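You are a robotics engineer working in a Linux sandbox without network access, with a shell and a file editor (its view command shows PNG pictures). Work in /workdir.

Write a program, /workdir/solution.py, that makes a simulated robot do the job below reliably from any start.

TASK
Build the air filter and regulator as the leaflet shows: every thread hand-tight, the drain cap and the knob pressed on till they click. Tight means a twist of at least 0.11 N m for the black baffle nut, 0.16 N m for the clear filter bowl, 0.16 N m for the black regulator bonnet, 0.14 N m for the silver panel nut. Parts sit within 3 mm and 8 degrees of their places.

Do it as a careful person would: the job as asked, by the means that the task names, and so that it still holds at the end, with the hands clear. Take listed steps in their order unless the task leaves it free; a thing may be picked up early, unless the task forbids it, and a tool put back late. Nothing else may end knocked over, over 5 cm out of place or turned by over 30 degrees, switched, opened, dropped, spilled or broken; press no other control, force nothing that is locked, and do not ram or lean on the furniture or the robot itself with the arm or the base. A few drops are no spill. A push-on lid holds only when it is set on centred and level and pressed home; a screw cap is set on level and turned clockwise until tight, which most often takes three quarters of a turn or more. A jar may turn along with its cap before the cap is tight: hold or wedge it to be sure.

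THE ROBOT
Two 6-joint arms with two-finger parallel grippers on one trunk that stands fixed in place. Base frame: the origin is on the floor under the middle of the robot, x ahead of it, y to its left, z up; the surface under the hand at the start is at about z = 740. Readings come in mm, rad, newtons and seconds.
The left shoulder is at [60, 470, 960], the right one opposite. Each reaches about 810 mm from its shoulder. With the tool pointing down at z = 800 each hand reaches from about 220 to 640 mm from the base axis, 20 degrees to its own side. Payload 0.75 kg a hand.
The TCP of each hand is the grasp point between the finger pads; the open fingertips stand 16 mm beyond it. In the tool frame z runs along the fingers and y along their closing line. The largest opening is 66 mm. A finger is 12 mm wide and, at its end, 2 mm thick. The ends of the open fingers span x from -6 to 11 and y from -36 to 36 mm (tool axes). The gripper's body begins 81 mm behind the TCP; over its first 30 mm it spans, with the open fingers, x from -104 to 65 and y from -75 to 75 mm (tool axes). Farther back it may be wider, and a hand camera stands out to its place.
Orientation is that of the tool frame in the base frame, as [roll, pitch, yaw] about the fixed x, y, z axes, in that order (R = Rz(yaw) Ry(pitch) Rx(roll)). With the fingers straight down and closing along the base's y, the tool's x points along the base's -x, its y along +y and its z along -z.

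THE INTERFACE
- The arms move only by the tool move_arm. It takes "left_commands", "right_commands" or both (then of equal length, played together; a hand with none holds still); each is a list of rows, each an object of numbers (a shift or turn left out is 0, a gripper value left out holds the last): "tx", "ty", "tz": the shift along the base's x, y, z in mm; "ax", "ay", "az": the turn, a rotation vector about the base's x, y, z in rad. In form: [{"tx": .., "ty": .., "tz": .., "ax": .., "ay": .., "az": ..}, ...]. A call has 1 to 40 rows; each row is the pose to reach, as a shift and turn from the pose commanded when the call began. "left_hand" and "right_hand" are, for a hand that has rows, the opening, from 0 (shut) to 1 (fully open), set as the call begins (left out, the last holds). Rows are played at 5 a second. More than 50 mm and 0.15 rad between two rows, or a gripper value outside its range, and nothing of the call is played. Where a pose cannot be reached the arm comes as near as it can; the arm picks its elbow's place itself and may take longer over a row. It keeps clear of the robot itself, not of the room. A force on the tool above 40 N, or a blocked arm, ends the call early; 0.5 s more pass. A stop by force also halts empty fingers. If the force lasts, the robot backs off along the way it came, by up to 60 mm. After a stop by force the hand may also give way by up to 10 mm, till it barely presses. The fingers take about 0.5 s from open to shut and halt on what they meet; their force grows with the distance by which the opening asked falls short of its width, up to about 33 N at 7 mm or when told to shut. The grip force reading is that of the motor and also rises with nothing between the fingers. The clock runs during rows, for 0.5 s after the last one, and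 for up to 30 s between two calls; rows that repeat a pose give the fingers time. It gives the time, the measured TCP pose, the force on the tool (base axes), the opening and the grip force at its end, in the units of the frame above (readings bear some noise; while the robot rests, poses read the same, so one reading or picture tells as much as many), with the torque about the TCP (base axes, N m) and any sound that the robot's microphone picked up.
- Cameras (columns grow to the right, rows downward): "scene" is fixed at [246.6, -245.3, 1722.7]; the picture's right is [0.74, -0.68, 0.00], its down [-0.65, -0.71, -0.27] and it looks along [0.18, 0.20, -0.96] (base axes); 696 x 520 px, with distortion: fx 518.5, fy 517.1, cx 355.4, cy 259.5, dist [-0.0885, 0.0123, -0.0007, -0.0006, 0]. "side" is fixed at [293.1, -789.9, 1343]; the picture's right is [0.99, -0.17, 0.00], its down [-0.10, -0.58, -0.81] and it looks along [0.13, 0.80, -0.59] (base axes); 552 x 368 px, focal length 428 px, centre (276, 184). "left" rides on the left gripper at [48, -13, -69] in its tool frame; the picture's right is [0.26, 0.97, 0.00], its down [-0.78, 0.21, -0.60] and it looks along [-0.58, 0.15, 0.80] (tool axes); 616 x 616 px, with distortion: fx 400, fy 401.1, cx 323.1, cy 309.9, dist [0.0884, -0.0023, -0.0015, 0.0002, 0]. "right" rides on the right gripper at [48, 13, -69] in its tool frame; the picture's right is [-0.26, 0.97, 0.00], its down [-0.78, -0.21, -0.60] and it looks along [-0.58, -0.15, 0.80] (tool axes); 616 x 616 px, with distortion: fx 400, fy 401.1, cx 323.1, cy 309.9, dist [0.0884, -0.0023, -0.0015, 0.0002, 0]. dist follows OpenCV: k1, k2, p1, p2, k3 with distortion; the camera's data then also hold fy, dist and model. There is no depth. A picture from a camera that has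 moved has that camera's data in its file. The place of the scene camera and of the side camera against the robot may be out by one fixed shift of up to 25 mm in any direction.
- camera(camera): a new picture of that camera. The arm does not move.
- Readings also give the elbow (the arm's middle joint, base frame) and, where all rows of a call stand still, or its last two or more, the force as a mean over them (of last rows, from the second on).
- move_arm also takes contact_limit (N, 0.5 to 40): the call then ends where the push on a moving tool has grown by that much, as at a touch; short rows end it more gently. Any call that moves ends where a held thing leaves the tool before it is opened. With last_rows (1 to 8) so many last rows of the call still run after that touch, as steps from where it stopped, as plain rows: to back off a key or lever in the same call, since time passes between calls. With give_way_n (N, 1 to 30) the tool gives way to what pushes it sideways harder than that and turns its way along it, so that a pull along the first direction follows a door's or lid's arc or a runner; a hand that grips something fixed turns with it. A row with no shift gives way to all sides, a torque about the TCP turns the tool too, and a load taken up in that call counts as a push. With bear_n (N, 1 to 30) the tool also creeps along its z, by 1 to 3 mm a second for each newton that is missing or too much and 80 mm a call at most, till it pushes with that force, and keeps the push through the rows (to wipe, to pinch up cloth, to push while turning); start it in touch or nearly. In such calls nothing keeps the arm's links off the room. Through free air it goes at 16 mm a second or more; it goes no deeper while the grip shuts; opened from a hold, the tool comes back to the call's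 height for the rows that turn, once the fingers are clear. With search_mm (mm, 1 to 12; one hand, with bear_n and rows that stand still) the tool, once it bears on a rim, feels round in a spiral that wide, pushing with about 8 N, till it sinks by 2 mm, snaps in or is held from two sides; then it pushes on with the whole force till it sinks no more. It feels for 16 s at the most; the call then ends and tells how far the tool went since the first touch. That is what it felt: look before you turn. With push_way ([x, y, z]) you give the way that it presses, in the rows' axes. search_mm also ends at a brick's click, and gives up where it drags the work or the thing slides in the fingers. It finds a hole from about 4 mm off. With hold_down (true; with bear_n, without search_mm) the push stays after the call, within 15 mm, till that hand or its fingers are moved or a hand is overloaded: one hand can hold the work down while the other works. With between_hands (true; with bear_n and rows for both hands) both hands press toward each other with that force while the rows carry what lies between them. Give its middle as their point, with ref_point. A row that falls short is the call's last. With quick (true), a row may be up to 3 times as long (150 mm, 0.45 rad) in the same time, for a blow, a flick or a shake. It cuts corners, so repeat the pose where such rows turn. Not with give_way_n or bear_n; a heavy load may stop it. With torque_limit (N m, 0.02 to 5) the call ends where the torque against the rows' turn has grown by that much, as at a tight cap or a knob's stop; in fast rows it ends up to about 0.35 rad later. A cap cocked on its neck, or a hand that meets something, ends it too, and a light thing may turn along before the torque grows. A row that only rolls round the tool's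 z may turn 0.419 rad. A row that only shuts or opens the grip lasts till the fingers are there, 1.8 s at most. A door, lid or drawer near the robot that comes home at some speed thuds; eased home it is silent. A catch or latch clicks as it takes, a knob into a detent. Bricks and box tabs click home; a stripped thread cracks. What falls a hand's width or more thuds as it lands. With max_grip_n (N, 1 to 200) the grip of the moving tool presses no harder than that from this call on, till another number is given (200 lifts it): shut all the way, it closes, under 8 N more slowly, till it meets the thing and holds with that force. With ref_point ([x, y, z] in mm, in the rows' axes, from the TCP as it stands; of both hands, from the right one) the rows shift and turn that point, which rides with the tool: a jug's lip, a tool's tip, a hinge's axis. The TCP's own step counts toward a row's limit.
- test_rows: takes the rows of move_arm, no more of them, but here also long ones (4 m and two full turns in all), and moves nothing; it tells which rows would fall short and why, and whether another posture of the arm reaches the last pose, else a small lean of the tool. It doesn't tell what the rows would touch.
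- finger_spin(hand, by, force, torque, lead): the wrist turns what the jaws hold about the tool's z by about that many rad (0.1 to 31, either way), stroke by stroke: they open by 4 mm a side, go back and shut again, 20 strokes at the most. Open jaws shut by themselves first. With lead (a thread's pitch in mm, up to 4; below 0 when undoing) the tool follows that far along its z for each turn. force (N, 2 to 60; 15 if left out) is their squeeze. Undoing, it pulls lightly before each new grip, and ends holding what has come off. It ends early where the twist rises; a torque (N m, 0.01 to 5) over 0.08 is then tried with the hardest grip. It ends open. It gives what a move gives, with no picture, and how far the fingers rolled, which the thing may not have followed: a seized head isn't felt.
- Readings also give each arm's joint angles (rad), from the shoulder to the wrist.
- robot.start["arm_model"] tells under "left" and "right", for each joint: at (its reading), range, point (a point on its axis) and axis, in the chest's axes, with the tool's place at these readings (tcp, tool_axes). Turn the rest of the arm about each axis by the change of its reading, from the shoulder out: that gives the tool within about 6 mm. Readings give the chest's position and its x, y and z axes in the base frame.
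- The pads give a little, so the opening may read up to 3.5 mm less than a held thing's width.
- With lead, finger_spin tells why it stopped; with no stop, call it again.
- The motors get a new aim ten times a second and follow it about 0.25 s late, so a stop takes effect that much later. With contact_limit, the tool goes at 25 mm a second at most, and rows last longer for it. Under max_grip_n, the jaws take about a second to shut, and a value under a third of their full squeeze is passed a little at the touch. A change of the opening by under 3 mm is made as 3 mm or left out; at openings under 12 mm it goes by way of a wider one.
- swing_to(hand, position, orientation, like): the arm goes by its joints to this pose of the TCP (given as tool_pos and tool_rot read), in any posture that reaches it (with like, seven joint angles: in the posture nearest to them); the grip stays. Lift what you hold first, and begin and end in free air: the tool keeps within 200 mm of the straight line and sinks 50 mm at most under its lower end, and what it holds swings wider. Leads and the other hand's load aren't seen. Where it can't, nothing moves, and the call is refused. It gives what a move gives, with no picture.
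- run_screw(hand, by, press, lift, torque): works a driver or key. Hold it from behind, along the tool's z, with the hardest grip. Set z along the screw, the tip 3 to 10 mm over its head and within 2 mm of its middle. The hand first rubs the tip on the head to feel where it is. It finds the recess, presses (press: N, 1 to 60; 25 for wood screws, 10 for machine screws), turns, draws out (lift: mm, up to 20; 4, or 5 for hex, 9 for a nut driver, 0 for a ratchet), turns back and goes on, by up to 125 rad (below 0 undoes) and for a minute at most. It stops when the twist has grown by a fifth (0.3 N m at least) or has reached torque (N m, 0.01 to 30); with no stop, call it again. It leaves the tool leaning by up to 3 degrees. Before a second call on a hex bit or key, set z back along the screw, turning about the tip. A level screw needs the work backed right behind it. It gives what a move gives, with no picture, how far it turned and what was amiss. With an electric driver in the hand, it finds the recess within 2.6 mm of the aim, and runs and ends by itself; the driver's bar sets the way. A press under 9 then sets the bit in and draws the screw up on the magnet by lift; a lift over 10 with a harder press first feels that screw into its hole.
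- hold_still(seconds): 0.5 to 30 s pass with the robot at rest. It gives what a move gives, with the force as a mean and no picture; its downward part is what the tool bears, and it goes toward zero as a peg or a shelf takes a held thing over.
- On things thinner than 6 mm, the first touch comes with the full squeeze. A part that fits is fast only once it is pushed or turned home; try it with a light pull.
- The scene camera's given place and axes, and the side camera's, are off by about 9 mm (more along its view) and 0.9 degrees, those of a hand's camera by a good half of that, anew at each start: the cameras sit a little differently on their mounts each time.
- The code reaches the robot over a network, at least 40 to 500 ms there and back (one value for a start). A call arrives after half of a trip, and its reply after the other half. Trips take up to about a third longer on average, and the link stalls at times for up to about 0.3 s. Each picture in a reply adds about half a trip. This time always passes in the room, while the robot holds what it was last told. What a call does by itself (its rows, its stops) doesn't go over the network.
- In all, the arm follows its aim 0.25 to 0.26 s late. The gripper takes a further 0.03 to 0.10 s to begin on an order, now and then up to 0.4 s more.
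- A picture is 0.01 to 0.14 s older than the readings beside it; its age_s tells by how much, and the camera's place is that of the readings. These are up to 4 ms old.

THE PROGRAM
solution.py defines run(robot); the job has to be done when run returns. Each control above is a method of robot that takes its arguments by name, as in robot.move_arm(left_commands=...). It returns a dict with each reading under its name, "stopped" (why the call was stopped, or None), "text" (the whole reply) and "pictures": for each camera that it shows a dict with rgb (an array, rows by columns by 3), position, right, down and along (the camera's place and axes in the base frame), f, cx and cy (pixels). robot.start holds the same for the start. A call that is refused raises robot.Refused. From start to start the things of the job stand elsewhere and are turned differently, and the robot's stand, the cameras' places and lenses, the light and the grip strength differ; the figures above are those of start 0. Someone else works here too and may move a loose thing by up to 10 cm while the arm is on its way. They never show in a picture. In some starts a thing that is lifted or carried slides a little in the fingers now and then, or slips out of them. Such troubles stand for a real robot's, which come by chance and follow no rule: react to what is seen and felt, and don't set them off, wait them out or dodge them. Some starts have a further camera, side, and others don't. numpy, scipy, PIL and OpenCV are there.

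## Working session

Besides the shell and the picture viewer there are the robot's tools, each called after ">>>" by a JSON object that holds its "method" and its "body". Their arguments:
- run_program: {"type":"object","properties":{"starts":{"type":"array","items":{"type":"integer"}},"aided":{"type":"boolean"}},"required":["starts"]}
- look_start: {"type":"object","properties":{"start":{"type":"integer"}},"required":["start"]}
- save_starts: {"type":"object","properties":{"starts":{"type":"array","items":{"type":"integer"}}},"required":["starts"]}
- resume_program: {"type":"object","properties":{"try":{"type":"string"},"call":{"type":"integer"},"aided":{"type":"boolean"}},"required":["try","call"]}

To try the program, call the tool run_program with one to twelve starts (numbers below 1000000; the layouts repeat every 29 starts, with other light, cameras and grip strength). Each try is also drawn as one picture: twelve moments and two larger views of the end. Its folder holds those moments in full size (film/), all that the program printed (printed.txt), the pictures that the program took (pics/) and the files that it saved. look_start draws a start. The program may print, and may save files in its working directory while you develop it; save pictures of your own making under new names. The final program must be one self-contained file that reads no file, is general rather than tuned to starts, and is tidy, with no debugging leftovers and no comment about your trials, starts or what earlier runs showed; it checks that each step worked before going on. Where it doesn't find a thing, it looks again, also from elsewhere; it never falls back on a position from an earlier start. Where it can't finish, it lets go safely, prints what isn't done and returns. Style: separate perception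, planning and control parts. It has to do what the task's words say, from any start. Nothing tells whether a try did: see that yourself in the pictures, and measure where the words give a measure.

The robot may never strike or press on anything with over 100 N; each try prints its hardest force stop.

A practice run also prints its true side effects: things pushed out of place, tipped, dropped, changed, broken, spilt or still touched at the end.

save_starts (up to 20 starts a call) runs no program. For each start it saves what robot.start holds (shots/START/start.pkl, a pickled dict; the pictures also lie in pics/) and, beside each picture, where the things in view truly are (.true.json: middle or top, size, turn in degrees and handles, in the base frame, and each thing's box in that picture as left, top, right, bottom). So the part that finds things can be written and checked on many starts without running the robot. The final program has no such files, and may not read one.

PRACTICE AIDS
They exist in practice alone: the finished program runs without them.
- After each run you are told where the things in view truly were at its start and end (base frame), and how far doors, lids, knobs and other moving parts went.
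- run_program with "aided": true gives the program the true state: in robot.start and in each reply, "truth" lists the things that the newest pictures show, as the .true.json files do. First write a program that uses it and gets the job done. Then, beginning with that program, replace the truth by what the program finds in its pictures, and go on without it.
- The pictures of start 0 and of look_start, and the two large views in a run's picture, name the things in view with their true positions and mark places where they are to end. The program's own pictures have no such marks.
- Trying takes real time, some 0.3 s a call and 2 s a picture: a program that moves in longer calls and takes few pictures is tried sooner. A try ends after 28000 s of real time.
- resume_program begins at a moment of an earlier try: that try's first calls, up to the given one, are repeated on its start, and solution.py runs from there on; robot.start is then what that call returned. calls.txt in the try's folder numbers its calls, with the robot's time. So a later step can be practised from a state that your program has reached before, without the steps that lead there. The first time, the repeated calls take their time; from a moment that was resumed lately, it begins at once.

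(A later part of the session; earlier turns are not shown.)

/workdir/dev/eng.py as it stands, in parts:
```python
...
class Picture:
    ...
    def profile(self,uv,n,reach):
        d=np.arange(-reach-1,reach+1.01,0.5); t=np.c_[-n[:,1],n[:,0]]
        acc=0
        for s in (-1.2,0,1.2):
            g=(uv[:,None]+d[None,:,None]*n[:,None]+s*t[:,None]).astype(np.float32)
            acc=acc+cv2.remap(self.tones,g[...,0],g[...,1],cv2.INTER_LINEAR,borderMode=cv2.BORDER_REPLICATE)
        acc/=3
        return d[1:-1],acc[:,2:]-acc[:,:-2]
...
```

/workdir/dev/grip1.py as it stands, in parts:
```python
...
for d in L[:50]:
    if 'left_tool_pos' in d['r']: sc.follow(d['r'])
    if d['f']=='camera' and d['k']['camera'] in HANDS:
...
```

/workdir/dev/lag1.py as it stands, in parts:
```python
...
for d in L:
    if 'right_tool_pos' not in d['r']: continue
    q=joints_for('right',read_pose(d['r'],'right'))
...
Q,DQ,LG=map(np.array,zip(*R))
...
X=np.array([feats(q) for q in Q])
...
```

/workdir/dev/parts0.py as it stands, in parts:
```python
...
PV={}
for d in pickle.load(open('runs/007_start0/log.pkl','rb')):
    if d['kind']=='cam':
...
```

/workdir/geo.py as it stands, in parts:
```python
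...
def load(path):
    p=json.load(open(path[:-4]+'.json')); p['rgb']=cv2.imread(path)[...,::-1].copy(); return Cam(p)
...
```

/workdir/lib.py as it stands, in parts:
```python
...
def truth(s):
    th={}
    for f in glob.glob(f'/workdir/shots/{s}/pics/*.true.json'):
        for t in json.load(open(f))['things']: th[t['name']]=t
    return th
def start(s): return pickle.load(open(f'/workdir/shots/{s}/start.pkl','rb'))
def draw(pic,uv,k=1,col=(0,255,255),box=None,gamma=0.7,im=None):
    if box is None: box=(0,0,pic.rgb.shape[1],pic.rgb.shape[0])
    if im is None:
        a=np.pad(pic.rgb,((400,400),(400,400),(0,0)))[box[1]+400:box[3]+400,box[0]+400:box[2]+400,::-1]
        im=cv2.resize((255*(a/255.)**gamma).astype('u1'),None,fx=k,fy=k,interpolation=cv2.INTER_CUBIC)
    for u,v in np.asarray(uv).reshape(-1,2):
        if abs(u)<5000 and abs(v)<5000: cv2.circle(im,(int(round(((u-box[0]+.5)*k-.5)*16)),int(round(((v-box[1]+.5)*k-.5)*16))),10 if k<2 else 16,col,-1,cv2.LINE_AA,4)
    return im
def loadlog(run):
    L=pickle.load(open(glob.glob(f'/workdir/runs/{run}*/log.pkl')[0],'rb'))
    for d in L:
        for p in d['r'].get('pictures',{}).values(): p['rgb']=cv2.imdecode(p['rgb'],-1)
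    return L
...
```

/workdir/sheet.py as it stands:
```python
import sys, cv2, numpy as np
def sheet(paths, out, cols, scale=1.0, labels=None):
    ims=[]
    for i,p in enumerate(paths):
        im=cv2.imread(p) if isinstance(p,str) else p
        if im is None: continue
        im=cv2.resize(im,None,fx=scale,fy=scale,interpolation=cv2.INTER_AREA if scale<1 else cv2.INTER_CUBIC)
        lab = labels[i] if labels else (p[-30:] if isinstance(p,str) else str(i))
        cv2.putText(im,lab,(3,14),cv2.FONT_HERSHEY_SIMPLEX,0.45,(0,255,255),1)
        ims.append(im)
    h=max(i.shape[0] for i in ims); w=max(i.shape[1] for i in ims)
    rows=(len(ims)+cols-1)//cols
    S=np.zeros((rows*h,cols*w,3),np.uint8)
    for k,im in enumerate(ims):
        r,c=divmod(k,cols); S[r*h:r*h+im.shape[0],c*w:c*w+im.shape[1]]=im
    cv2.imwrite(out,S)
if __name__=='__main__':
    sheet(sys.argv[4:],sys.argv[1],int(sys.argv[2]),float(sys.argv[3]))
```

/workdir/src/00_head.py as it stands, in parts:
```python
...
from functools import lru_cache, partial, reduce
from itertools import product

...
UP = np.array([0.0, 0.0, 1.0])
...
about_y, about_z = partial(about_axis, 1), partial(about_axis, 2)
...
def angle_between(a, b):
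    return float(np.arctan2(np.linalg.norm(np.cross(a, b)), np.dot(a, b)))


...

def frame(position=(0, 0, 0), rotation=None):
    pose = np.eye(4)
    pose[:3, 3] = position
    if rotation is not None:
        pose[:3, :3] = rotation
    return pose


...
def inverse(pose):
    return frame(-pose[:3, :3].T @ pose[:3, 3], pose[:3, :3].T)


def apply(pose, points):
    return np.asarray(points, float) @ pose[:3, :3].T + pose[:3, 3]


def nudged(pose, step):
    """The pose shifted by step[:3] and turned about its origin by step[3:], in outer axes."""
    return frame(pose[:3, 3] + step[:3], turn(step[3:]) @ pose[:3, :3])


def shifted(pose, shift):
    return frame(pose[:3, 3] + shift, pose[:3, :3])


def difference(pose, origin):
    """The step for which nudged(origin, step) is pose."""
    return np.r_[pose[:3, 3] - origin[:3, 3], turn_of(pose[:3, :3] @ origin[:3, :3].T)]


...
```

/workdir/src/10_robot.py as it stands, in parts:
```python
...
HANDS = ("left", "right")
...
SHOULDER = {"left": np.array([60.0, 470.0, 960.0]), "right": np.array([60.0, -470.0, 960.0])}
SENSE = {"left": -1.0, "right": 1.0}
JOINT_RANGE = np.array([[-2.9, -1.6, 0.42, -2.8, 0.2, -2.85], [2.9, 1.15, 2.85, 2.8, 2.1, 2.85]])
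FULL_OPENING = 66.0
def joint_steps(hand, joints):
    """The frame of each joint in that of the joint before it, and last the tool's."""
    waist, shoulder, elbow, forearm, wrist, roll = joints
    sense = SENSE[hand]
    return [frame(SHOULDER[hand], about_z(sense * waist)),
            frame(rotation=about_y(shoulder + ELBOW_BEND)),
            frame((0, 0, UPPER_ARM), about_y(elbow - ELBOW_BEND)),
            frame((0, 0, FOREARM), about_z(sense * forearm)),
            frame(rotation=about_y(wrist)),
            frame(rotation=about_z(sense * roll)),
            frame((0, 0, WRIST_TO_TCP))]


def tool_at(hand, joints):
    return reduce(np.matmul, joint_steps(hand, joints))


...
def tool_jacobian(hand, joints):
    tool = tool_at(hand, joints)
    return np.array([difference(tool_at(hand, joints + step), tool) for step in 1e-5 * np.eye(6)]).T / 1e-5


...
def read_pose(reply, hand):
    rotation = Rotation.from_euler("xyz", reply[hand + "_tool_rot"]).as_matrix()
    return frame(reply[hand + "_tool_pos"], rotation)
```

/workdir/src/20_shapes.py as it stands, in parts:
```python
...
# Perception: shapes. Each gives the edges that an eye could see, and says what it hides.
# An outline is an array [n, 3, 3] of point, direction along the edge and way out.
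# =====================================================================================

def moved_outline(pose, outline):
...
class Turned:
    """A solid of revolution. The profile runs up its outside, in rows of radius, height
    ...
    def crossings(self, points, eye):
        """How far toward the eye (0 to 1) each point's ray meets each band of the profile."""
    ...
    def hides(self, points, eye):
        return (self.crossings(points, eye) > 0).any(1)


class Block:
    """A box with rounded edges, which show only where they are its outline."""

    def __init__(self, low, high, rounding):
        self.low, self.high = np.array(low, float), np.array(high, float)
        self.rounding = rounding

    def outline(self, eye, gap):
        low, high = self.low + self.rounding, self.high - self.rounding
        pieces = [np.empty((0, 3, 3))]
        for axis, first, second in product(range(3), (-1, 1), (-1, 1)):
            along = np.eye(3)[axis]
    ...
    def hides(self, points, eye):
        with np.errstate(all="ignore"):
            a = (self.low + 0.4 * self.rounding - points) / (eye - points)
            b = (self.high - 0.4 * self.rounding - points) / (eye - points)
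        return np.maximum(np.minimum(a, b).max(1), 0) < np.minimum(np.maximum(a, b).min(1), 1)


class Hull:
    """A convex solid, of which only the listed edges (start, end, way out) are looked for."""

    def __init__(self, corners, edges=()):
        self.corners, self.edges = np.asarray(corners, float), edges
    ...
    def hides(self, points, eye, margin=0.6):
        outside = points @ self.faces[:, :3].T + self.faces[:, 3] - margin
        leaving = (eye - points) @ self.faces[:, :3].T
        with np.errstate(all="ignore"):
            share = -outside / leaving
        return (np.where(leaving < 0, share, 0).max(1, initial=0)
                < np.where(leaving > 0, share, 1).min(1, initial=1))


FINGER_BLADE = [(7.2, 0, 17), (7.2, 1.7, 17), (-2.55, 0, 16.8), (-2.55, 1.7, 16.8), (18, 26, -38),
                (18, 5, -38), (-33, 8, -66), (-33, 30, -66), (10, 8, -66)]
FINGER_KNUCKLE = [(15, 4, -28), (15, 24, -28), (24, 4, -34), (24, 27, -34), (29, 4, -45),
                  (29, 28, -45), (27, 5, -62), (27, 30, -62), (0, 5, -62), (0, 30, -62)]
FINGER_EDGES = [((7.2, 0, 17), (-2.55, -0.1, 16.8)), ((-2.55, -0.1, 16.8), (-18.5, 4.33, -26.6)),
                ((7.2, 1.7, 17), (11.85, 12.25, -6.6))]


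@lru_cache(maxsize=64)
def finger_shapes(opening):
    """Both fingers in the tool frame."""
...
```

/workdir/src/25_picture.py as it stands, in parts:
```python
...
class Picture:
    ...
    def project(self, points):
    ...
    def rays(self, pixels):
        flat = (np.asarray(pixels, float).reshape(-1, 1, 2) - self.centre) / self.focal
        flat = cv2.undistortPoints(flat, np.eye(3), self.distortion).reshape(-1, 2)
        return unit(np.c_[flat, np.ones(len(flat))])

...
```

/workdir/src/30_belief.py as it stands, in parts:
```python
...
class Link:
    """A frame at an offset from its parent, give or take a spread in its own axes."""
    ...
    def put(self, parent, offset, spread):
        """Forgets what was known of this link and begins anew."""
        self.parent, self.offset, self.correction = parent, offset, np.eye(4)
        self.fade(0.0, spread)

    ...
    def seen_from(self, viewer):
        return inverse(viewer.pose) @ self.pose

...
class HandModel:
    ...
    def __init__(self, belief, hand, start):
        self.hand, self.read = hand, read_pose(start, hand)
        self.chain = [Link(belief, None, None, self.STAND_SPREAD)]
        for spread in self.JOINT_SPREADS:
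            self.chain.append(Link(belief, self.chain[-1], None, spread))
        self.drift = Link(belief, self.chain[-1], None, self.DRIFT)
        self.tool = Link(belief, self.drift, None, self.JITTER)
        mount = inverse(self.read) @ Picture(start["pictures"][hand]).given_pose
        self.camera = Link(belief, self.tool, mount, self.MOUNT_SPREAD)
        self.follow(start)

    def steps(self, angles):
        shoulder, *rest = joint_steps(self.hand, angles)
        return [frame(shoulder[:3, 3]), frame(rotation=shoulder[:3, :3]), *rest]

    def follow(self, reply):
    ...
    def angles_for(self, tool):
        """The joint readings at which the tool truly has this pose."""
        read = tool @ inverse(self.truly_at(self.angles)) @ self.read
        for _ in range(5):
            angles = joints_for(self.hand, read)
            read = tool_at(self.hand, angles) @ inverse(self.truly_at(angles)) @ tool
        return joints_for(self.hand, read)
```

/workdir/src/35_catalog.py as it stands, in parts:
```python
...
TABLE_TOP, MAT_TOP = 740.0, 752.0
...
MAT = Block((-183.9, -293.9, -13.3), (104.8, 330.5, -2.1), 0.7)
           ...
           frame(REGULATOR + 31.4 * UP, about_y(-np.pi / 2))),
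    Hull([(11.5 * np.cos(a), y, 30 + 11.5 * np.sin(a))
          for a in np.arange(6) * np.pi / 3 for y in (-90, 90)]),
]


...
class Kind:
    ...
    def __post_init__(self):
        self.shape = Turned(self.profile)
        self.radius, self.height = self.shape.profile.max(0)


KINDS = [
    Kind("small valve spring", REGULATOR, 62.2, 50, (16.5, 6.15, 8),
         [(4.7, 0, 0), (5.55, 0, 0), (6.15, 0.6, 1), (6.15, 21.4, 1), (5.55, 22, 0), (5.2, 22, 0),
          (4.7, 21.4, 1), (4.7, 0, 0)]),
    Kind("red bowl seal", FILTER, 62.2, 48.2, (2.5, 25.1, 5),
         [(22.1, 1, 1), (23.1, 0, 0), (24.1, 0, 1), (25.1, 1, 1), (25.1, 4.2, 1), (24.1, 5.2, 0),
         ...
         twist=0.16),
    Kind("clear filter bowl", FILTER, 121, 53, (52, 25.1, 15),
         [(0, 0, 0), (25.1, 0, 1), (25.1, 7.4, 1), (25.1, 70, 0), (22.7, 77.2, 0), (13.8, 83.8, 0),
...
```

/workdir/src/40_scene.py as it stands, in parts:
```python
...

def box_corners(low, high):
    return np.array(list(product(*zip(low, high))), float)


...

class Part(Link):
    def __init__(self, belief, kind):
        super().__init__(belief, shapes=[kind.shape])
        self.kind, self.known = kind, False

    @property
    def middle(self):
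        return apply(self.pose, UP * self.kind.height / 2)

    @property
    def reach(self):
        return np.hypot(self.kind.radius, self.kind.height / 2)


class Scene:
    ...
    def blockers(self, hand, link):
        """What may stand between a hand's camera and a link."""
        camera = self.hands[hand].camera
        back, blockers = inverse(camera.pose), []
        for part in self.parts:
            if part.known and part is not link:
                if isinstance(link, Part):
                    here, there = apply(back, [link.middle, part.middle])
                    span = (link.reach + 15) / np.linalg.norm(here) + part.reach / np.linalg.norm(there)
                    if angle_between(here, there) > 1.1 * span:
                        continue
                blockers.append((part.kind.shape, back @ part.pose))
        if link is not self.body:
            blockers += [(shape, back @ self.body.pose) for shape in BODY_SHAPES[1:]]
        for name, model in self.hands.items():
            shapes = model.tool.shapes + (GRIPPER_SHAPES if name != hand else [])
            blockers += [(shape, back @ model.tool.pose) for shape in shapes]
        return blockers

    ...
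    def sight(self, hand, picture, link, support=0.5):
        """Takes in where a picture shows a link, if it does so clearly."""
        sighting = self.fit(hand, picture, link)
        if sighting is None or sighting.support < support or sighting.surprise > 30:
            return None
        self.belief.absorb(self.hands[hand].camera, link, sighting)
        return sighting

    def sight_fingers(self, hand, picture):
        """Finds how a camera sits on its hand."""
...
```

View /workdir/v/a.png

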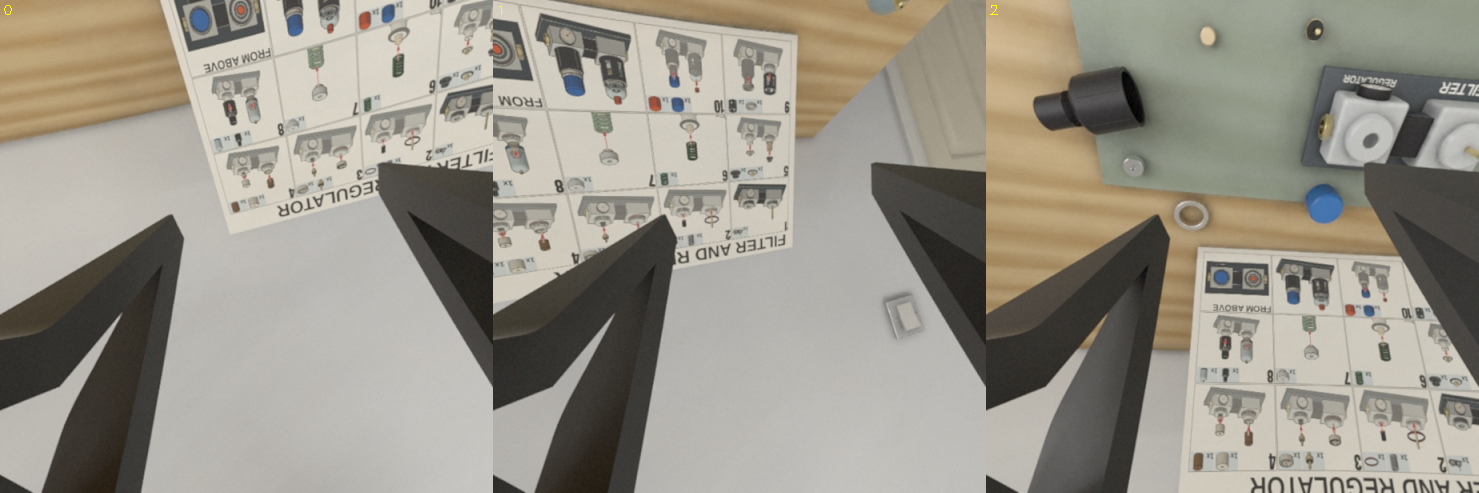

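```bash
cd /workdir && python3 - <<'E'
from lib import *
L=pickle.load(open('runs/009_start0/log.pkl','rb'))
P=[(d.get('k'),d['kind'],read_pose(d,'right'),frame(*d['cmd']['right'])) for d in L if 'right_tool_pos' in d]
for k in range(5):
    print('k',k)
    E=np.array([difference(p,c)*np.repeat([1,1000],3) for kk,kind,p,c in P if kk==k])
    E=E-E.mean(0)
    print(E.T[:,:16].round(1))
E
```

```text
k 0
[[ 0.8  0.6  0.9  0.2  0.5  0.6 -0.   0.2  0.2 -1.  -0.7 -0.6 -0.3 -0.1 -0.8 -0.5]
 [-0.3  0.  -0.2  0.3  0.1 -0.1  0.5  0.2  0.3  0.3  0.1 -0.2 -0.3 -0.6  0.1 -0.2]
 [ 0.2 -0.   0.1 -0.3 -0.2 -0.   0.5  0.6  0.8 -0.4 -0.2 -0.6 -0.1 -0.2 -0.2 -0. ]
 [ 0.8  0.7  0.6 -0.3 -0.4 -0.4  2.   1.9  1.  -0.  -0.1 -1.  -1.1 -1.2 -1.2 -1.3]
 [-1.3 -2.1 -2.9 -1.9 -2.7 -3.5 -3.  -3.8 -5.   4.9  4.1  5.1  4.3  3.5  2.7  1.9]
 [-0.4 -0.3 -0.2 -0.   0.1  0.3  1.5  1.6  0.4 -2.  -1.9 -1.7 -1.6 -1.4  2.7  2.9]]
k 1
[[-0.4 -0.4 -0.4  0.3 -0.5 -0.5  0.3  0.   0.   0.5  0.5  0.5  0.4  0.4  0.4  0.5]
 [-0.1 -0.  -0.  -0.1  0.4  0.4 -0.5 -0.2 -0.2 -0.4 -0.4 -0.4  0.1  0.2  0.2  0. ]
 [ 0.5  0.5  0.5 -0.4 -0.4 -0.4 -0.8 -0.8 -0.8  0.3  0.3  0.3  0.  -0.5 -0.5  0.6]
 [ 3.1  3.1  3.1  0.9  0.   0.   1.   0.5  0.5  1.1  1.1  1.1 -1.  -3.5 -3.5  0.6]
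 [-0.4 -0.4 -0.4  3.5  3.1  3.1  0.8  1.6  1.6 -2.  -2.  -2.  -0.3  0.7  0.7 -1.4]
 [-0.9 -0.9 -0.9 -0.7 -1.  -1.  -1.9  0.1  0.1 -0.1 -0.1 -0.1  1.7  1.   1.   2. ]]
k 2
[[-0.6 -1.3 -1.1 -0.8 -1.1 -0.1  0.2  0.4  0.3  0.6  0.8  0.4  0.7  0.3  0.5  0.8]
 [-0.4 -0.3 -0.5 -0.7 -0.3 -0.  -0.2 -0.4  0.4  0.2  0.1  0.5  0.3  0.6  0.4  0.3]
 [ 1.2 -1.1 -1.1 -1.1 -1.2 -0.1 -0.1 -0.1  0.6  0.6  0.6  0.4  0.4  0.2  0.2  0.2]
 [ 2.4  1.1  1.1  1.1  1.1 -0.2 -0.2 -0.2 -1.1 -1.1 -1.1 -0.6 -0.6 -0.7 -0.7 -0.7]
 [-2.3  0.4  0.4  0.4  0.4  0.8  0.8  0.8  0.4  0.4  0.4 -0.5 -0.5 -0.6 -0.6 -0.6]
 [ 1.2  0.7  0.2 -0.3 -0.8  0.4 -0.1 -0.6 -0.4 -0.9 -1.4  0.1 -0.4  1.1  0.6  0.1]]
k 3
[[ 0.  0.  0.  0.  0.  0.  0.  0.  0.  0.  0.  0.  0.  0.  0.  0.]
 [-0. -0. -0. -0. -0. -0. -0. -0. -0. -0. -0. -0. -0. -0. -0. -0.]
 [ 0.  0.  0.  0.  0.  0.  0.  0.  0.  0.  0.  0.  0.  0.  0.  0.]
 [ 0.  0.  0.  0.  0.  0.  0.  0.  0.  0.  0.  0.  0.  0.  0.  0.]
 [ 0.  0.  0.  0.  0.  0.  0.  0.  0.  0.  0.  0.  0.  0.  0.  0.]
 [ 0.  0.  0.  0.  0.  0.  0.  0.  0.  0.  0.  0.  0.  0.  0.  0.]]
k 4
[[ 0.4 -0.8 -0.2  0.5 -0.8 -0.5  0.3  0.6  0.1 -0.2  0.2  0.4  0.2  0.2 -0.7  0.3]
 [ 0.2 -0.1 -0.4 -1.  -0.6  0.6  0.1 -0.4 -1.1 -0.   0.   0.1  0.7  0.7  1.1  0.3]
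 [ 0.7 -0.4 -0.4 -0.  -1.6 -0.6  0.6  0.6  0.3  0.7  0.7 -0.6  0.6  0.   0.3 -0.9]
 [-4.6  4.4 -1.6 -0.6 -2.1 -1.6  0.4  1.4 -2.2  0.6  2.7 -1.7 -0.2 -0.4  3.   2.3]
 [-2.   0.8 -2.3 -6.2  4.4  1.3 -2.1 -1.7 -0.4 -1.2 -2.5  0.5 -1.2  4.1  1.1  7.3]
 [-1.8 -3.9 -0.4  1.3  0.  -0.4 -1.4 -1.  -1.2  1.6  3.9  3.6  3.5 -0.7  0.5 -3.7]]
```

```bash
cd /workdir && cat >> dev/lag1.py <<'E'
for sg in (1,-1):
    m=sg*DQ[:,1]>0.007; A=np.c_[np.ones(m.sum()),X[m,1,1]]; y=LG[m,1]*1e3; p=np.linalg.lstsq(A,y,rcond=None)[0]; print('sh',sg,p,(y-A@p).std())
E
python3 - < dev/lag1.py | tail -2; python3 - <<'E'
from lib import *
L=loadlog('010'); sc=Scene(L[0]['r']); sc.body.put(None,frame((490,-65,754)),(3,3,1,.002,.002,.004))
for h in HANDS: sc.sight_fingers(h,Picture(L[0]['r']['pictures'][h]))
V=[]
for d in L[:50]:
    if 'left_tool_pos' in d['r']: sc.follow(d['r'])
    if d['f']=='camera' and d['k']['camera'] in HANDS:
        h=d['k']['camera']; pic=Picture(d['r']['pictures'][h]); s=sc.sight(h,pic,sc.body)
        if h=='right': V.append((pic,sc.hands[h].camera.seen_from(sc.body)))
V=V[-3:]
def ray(i,u,v):
    pic,T=V[i]; return T[:3,3],T[:3,:3]@pic.rays([((u-493*i)/.8,v/.8)])[0]
def hit(r,z): return r[0]+r[1]*(z-r[0][2])/r[1][2]
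print('bottom right',hit(ray(2,1198,248),-14),'on bottom edge',hit(ray(2,1400,251),-14),'bottom left',hit(ray(1,797,35),-14))
n=np.cross(hit(ray(1,797,35),-14)-hit(ray(2,1198,248),-14),UP)
for nm,(i,u,v) in dict(peg1=(2,1208,36)).items(): print(nm,hit(ray(i,u,v),8))
for z in (150,200,250): print(z,hit(ray(0,230,234),z),hit(ray(1,792,247),z))
ims=[]
for s in (0,1,3,4,6,10,19,28):
    S=start(s); t=truth(s); o=np.array(t['clear filter bowl']['centre'][:2])-[540,190]
    pic=Picture(S['pictures']['scene']); T=inverse(pic.given_pose)@frame((490+o[0],-15+o[1],754))
    pts=np.vstack([np.linspace((160,-225,-14),(160,225,-14),20),np.linspace((330,-225,230),(330,225,230),20),box_corners(MAT.low,MAT.high)])
    ims.append(draw(pic,pic.project(apply(T,pts)),1,(0,0,255)))
sheet(ims,'v/a.png',4,.6)
E
```

```text
sh 1 [-9.09 27.89] 3.1757764717215236
sh -1 [ 8.09 72.95] 3.5528620736525203
bottom right [ 202.4 -213.2  -14. ] on bottom edge [182.21  95.66 -14.  ] bottom left [192.23 211.62 -14.  ]
peg1 [ -60.28 -209.66    8.  ]
150 [1218.92 -238.42  150.  ] [1070.82  666.92  150.  ]
200 [ 785.32 -223.9   200.  ] [709.93 442.31 200.  ]
250 [ 351.72 -209.37  250.  ] [349.04 217.71 250.  ]
```

View /workdir/v/a.png

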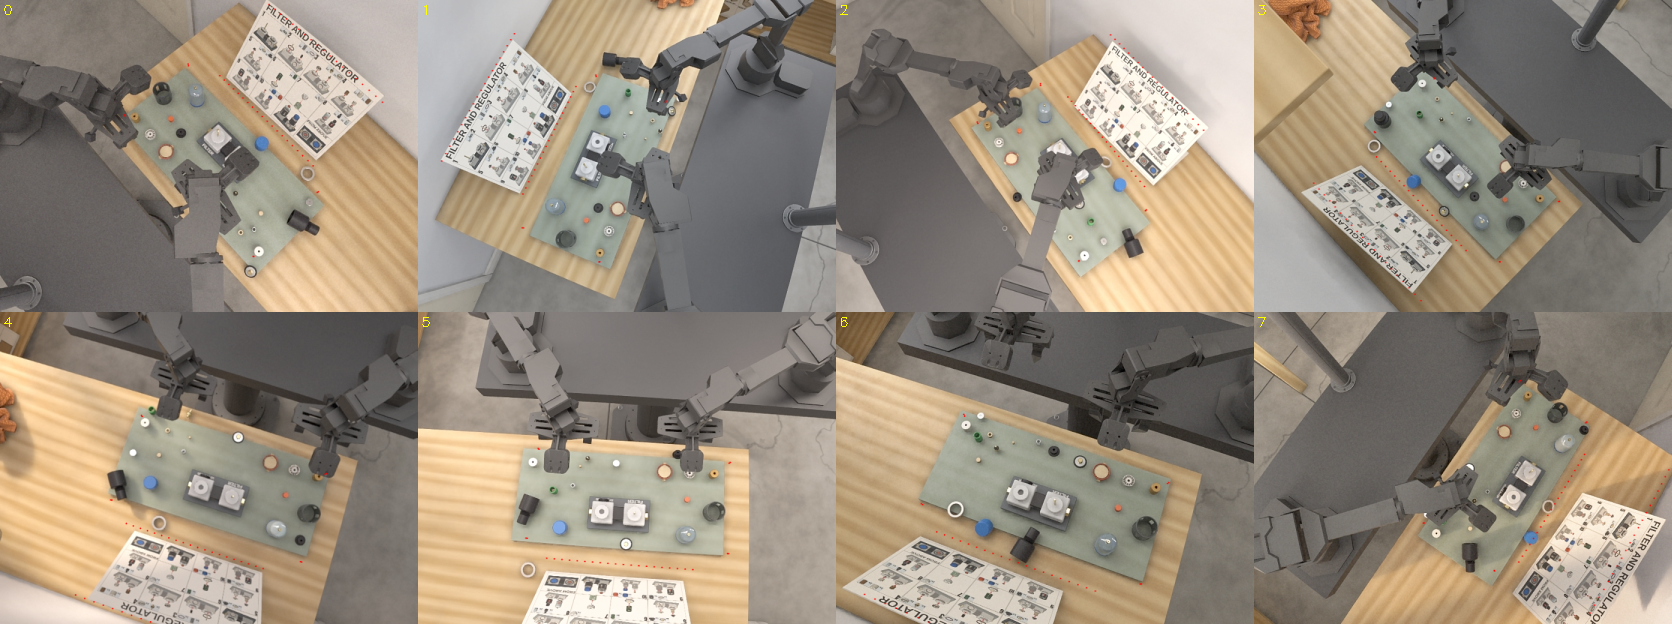

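```bash
cd /workdir && python3 - <<'E'
from lib import *
S=start(0); pic=Picture(S['pictures']['scene']); T=pic.given_pose
for z in (800,833,870):
  print(z,[ (T[:3,3]+(r:=T[:3,:3]@pic.rays([uv])[0])*(z-T[2,3])/r[2]).round() for uv in ((100,243),(290,460))])
pic=Picture(S['pictures']['side']); T=pic.given_pose
for z in (800,833,870):
  print(z,[ (T[:3,3]+(r:=T[:3,:3]@pic.rays([uv])[0])*(z-T[2,3])/r[2]).round() for uv in ((163,100),(152,250))])
L=pickle.load(open('runs/007_start0/log.pkl','rb'))
sc=Scene(start(0)); sc.body.put(None,frame((490,-65,754)),(3,3,1,.002,.002,.004))
P=[d for d in L if d['kind']=='cam']
ims=[]
pegs=[(-145,-135),(-145,-210),(-60,-210),(-145,135)]
for px,py in pegs:
    c=[]
    for d in P:
        h=list(d['pics'])[0]; pic=Picture(d['pics'][h]); p=apply(inverse(pic.given_pose),[490+px,-65+py,760]); uv=pic.project(p)
        if p[2]>30 and 60<uv[0]<556 and 60<uv[1]<260: c.append((np.linalg.norm(p),uv,pic))
    c.sort(key=lambda x:x[0])
    for dist,uv,pic in c[:3]:
        r=int(400*45/dist); u,v=uv.astype(int); ims.append(cv2.resize(draw(pic,[],1,box=(u-r,v-r,u+r,v+r)),(300,300)))
sheet(ims,'v/a.png',6,.9)
E
```

```text
800 [array([ 86., 297., 800.]), array([ 101., -241.,  800.])]
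833 [array([ 91., 278., 833.]), array([ 106., -241.,  833.])]
870 [array([ 98., 256., 870.]), array([ 112., -241.,  870.])]
800 [array([157., 420., 800.]), array([ 166., -213.,  800.])]
833 [array([165., 347., 833.]), array([ 173., -248.,  833.])]
870 [array([174., 264., 870.]), array([ 182., -288.,  870.])]
```

View /workdir/v/a.png

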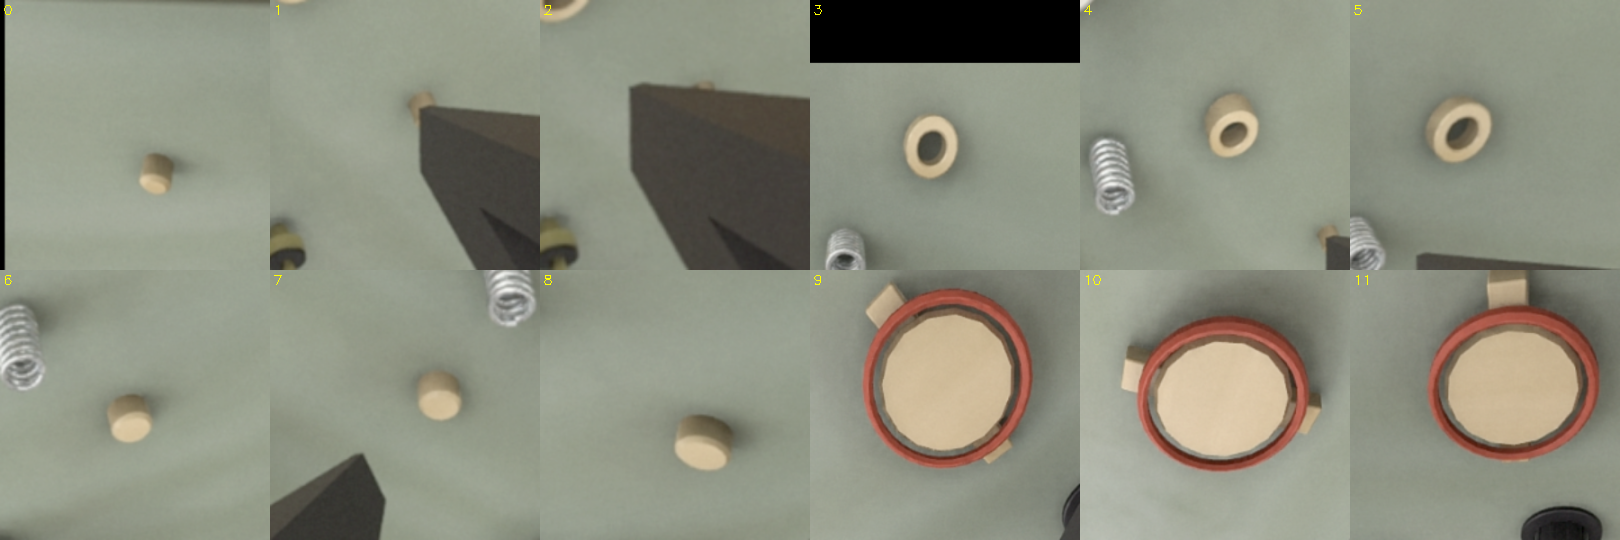

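```bash
cd /workdir && python3 - <<'E'
p='/workdir/src/00_head.py'; s=open(p).read()
a=s.index('def frame('); b=s.index('def apply(')
s=s[:a]+'''def frame(position=(0, 0, 0), rotation=np.eye(3)):
    pose = np.zeros(np.broadcast_shapes(np.shape(position)[:-1], np.shape(rotation)[:-2]) + (4, 4))
    pose[..., :3, :3], pose[..., :3, 3], pose[..., 3, 3] = rotation, position, 1
    return pose


def inverse(pose):
    back = np.swapaxes(pose[..., :3, :3], -1, -2)
    return frame(-(back @ pose[..., :3, 3:])[..., 0], back)


'''+s[b:]
s=s.replace('''    return np.asarray(points, float) @ pose[:3, :3].T + pose[:3, 3]
''','''    return np.asarray(points, float) @ pose[:3, :3].T + pose[:3, 3]


def pointing(position, way):
    """The frame whose z points this way and whose y is level."""
    return frame(position, about_z(np.arctan2(way[1], way[0])) @ about_y(angle_between(way, UP)))
''')
s=s.replace("    return frame(pose[:3, 3] + shift, pose[:3, :3])","    return frame(pose[..., :3, 3] + shift, pose[..., :3, :3])")
open(p,'w').write(s)
p='/workdir/src/10_robot.py'; s=open(p).read()
s=s.replace("waist, shoulder, elbow, forearm, wrist, roll = joints","waist, shoulder, elbow, forearm, wrist, roll = np.moveaxis(joints, -1, 0)")
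s=s.replace('''    tool = tool_at(hand, joints)
    return np.array([difference(tool_at(hand, joints + step), tool) for step in 1e-5 * np.eye(6)]).T / 1e-5
''','''    tool = tool_at(hand, joints)
    return np.array([difference(near, tool) for near in tool_at(hand, joints + 1e-5 * np.eye(6))]).T / 1e-5
''')
s=s.replace("JOINT_RANGE = np.array([[-2.9, -1.6, 0.42,","JOINT_RANGE = np.array([[-2.9, -1.6, 0.45,")
open(p,'w').write(s)
p='/workdir/src/30_belief.py'; s=open(p).read()
s=s.replace("return [frame(shoulder[:3, 3]), frame(rotation=shoulder[:3, :3]), *rest]","return [frame(SHOULDER[self.hand]), frame(rotation=shoulder[..., :3, :3]), *rest]")
s=s.replace('''        mount = inverse(self.read)''','''        self.pinch = Link(belief, self.tool)
        mount = inverse(self.read)''')
s=s.replace('"""The joint readings at which the tool truly has this pose."""','"""The joint readings at which the tool truly has this pose, or each of these."""')
s=s.replace("for _ in range(5):\n            angles = joints_for","for _ in range(4):\n            angles = joints_for")
open(p,'w').write(s)
p='/workdir/src/20_shapes.py'; s=open(p).read()
s=s.replace('''# An outline is an array [n, 3, 3] of point, direction along the edge and way out.
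''','''# An outline is an array [n, 3, 3] of point, direction along the edge and way out.
# A column is a row of x, y, heading, half length, half width, corner radius and top.
''')
s=s.replace('''        return (self.crossings(points, eye) > 0).any(1)
''','''        return (self.crossings(points, eye) > 0).any(1)

    def columns(self, pose):
        pose, columns = pose @ self.pose, []
        axis = pose[:3, 2]
        lying, standing = np.hypot(axis[0], axis[1]), abs(axis[2])
        for (radius, height), (wider, higher) in zip(self.profile, self.slopes):
            if higher > 1:
                radius = max(radius, radius + wider)
                x, y, z = apply(pose, UP * (height + higher / 2))
                columns.append((x, y, np.arctan2(axis[1], axis[0]), higher / 2 * lying + radius * standing,
                                radius, radius * standing, z + higher / 2 * standing + radius * lying))
        return columns
''')
s=s.replace('''        return np.maximum(np.minimum(a, b).max(1), 0) < np.minimum(np.maximum(a, b).min(1), 1)
''','''        return np.maximum(np.minimum(a, b).max(1), 0) < np.minimum(np.maximum(a, b).min(1), 1)

    def columns(self, pose):
        half = (self.high - self.low) / 2
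        x, y, top = apply(pose, self.low + half * [1, 1, 2])
        return [(x, y, np.arctan2(pose[1, 0], pose[0, 0]), half[0], half[1], self.rounding, top)]
''')
s=s.replace('''                < np.where(leaving > 0, share, 1).min(1, initial=1))
''','''                < np.where(leaving > 0, share, 1).min(1, initial=1))

    def columns(self, pose):
        return Block(self.corners.min(0), self.corners.max(0), 0).columns(pose)

    def skin(self, gap):
        """The corners, and points about a gap apart between them."""
        between = np.vstack([np.linspace(a, b, int(np.linalg.norm(b - a) / gap) + 2)
                             for a, b in combinations(self.corners, 2)])
        between = between[(between @ self.faces[:, :3].T + self.faces[:, 3]).max(1) > -0.5]
        _, firsts = np.unique(np.floor(between / gap), axis=0, return_index=True)
        return np.vstack([self.corners, between[firsts]])
''')
a=s.index('FINGER_BLADE = ')
s=s[:a]+'''def prism(section, low, high):
    """A hull with this section in x and z, from low to high in y."""
    return Hull([(x, y, z) for x, z in section for y in (low, high)])


FINGER_BLADE = [(7.2, 0, 17), (7.2, 1.7, 17), (-2.55, 0, 16.8), (-2.55, 1.7, 16.8), (18, 25, -38),
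                (18, 5, -38), (-30, 8, -58), (-30, 28, -58), (10, 8, -66)]
FINGER_KNUCKLE = [(15, 4, -28), (15, 23, -28), (24, 4, -36), (24, 25, -36), (27, 4, -47),
                  (27, 26, -47), (23, 5, -75), (23, 26, -75), (-22, 5, -75), (-22, 26, -75)]
FINGER_EDGES = [((7.2, 0, 17), (-2.55, -0.1, 16.8)), ((-2.55, -0.1, 16.8), (-18.5, 4.33, -26.6)),
                ((7.2, 1.7, 17), (11.85, 12.25, -6.6))]
GRIPPER_SHAPES = {hand: [
    prism([(-22, -75), (24, -75), (24, -103), (-22, -103)], -75, 75),
    prism([(54, -69), (64, -81), (47, -94), (41, -77)], 3 * SENSE[hand], 24 * SENSE[hand]),
    prism([(-60, -105), (-100, -100), (-112, -128), (-75, -141)], -23, 23),
    prism([(-35, -103), (26, -103), (26, -215), (-35, -215)], -30, 30)] for hand in HANDS}


'''+s[s.index('@lru_cache'):]
open(p,'w').write(s)
p='/workdir/src/00_head.py'; s=open(p).read()
s=s.replace("from itertools import product","from itertools import combinations, product"); open(p,'w').write(s)
p='/workdir/src/40_scene.py'; s=open(p).read()
a=s.index('def box_corners'); b=s.index('class Part(Link)')
s=s[:a]+s[b:]
s=s.replace("(GRIPPER_SHAPES if name != hand else [])","(GRIPPER_SHAPES[name] if name != hand else [])")
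open(p,'w').write(s)
p='/workdir/src/35_catalog.py'; s=open(p).read()
s=s.replace('''    Hull([(11.5 * np.cos(a), y, 30 + 11.5 * np.sin(a))
          for a in np.arange(6) * np.pi / 3 for y in (-90, 90)]),
]
''','''    prism([(11.5 * np.cos(a), 30 + 11.5 * np.sin(a)) for a in np.arange(6) * np.pi / 3], -90, 90),
]
STANDS = [Turned([(radius, -2, 0), (radius, top, 0), (0, top, 0)], frame((x, y, 0)))
          for x, y, radius, top in [(-145, 135, 21, 9), (-145, -135, 4.5, 7), (-145, -210, 8.5, 5),
                                    (-60, -210, 7.5, 7)]] + [Block((-177, 129.5, -2), (-113, 140.5, 5), 0)]
LEAFLET = [Block((180 + 0.6 * low, -220, -14), (420, 220, low + 30), 0) for low in range(-14, 250, 30)]
ROOM_SHAPES = [Block((-500, -2000, 0), (2000, 2000, TABLE_TOP), 0), Block((-500, -800, 0), (180, 800, 845), 0)]
''')
s=s.replace('''        self.radius, self.height = self.shape.profile.max(0)
''','''        self.radius, self.height = self.shape.profile.max(0)
''')
open(p,'w').write(s)
E
cat >> lib.py <<'E'
def box_corners(low, high): return np.array(list(product(*zip(low, high))), float)
def truth_pose(t, kind):
    a, b = np.radians(t['yaw']), np.radians(t['tilt'])
    up = np.array([np.cos(a) * np.sin(b), np.sin(a) * np.sin(b), np.cos(b)])
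    return pointing(np.array(t['centre']) - up * kind.height / 2, up)
E
python3 - <<'E'
from lib import *
for k in KINDS: print(k.name,len(k.shape.columns(np.eye(4))))
print([len(s.skin(10)) for s in GRIPPER_SHAPES['left']+finger_shapes(20)])
for s in range(29):
    print(s,[(k.split()[-2][:4]+k.split()[-1][:4],v['tilt'],v['yaw']) for k,v in truth(s).items() if v['tilt']>3 and 'bonnet' not in k])
E
```

```text
small valve spring 1
red bowl seal 1
brass poppet 4
white swirl vane 1
white valve seat 1
bronze filter element 2
black diaphragm 4
black baffle nut 2
green main spring 3
steel spring button 2
black regulator bonnet 5
clear filter bowl 6
silver panel nut 1
black bowl guard 1
blue adjusting knob 2
orange drain cap 1
[204, 31, 100, 188, 65, 65, 67, 65]
0 [('blacdiap', 28, -58.0)]
1 [('blacdiap', 32, -82.0)]
2 [('valvspri', 90, 89.0), ('baffnut', 29, 75.0)]
3 [('baffnut', 24, -33.0), ('panenut', 19, 151.0)]
4 [('blacdiap', 25, 56.0), ('adjuknob', 25, 160.0)]
5 []
6 [('braspopp', 90, -99.0)]
7 [('blacdiap', 22, 33.0)]
8 [('braspopp', 90, 96.0)]
9 [('spributt', 180, 115.0)]
10 [('baffnut', 25, 120.0)]
11 []
12 [('adjuknob', 17, 112.0)]
13 [('mainspri', 90, -93.0)]
14 [('baffnut', 24, 14.0)]
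15 [('braspopp', 90, -81.0), ('baffnut', 41, 114.0), ('adjuknob', 19, 72.0)]
16 [('mainspri', 90, -81.0), ('baffnut', 39, -19.0)]
17 [('baffnut', 22, 64.0)]
18 [('baffnut', 23, -109.0)]
19 [('adjuknob', 28, 55.0)]
20 [('braspopp', 90, 48.0)]
21 [('mainspri', 90, 0.0)]
22 [('blacdiap', 31, -17.0), ('mainspri', 90, -79.0), ('baffnut', 30, 98.0)]
23 [('baffnut', 35, -47.0)]
24 [('panenut', 23, 139.0)]
25 [('baffnut', 40, -2.0)]
26 [('panenut', 24, 49.0)]
27 [('mainspri', 90, -179.0), ('panenut', 17, 155.0)]
28 [('panenut', 18, -55.0)]
```

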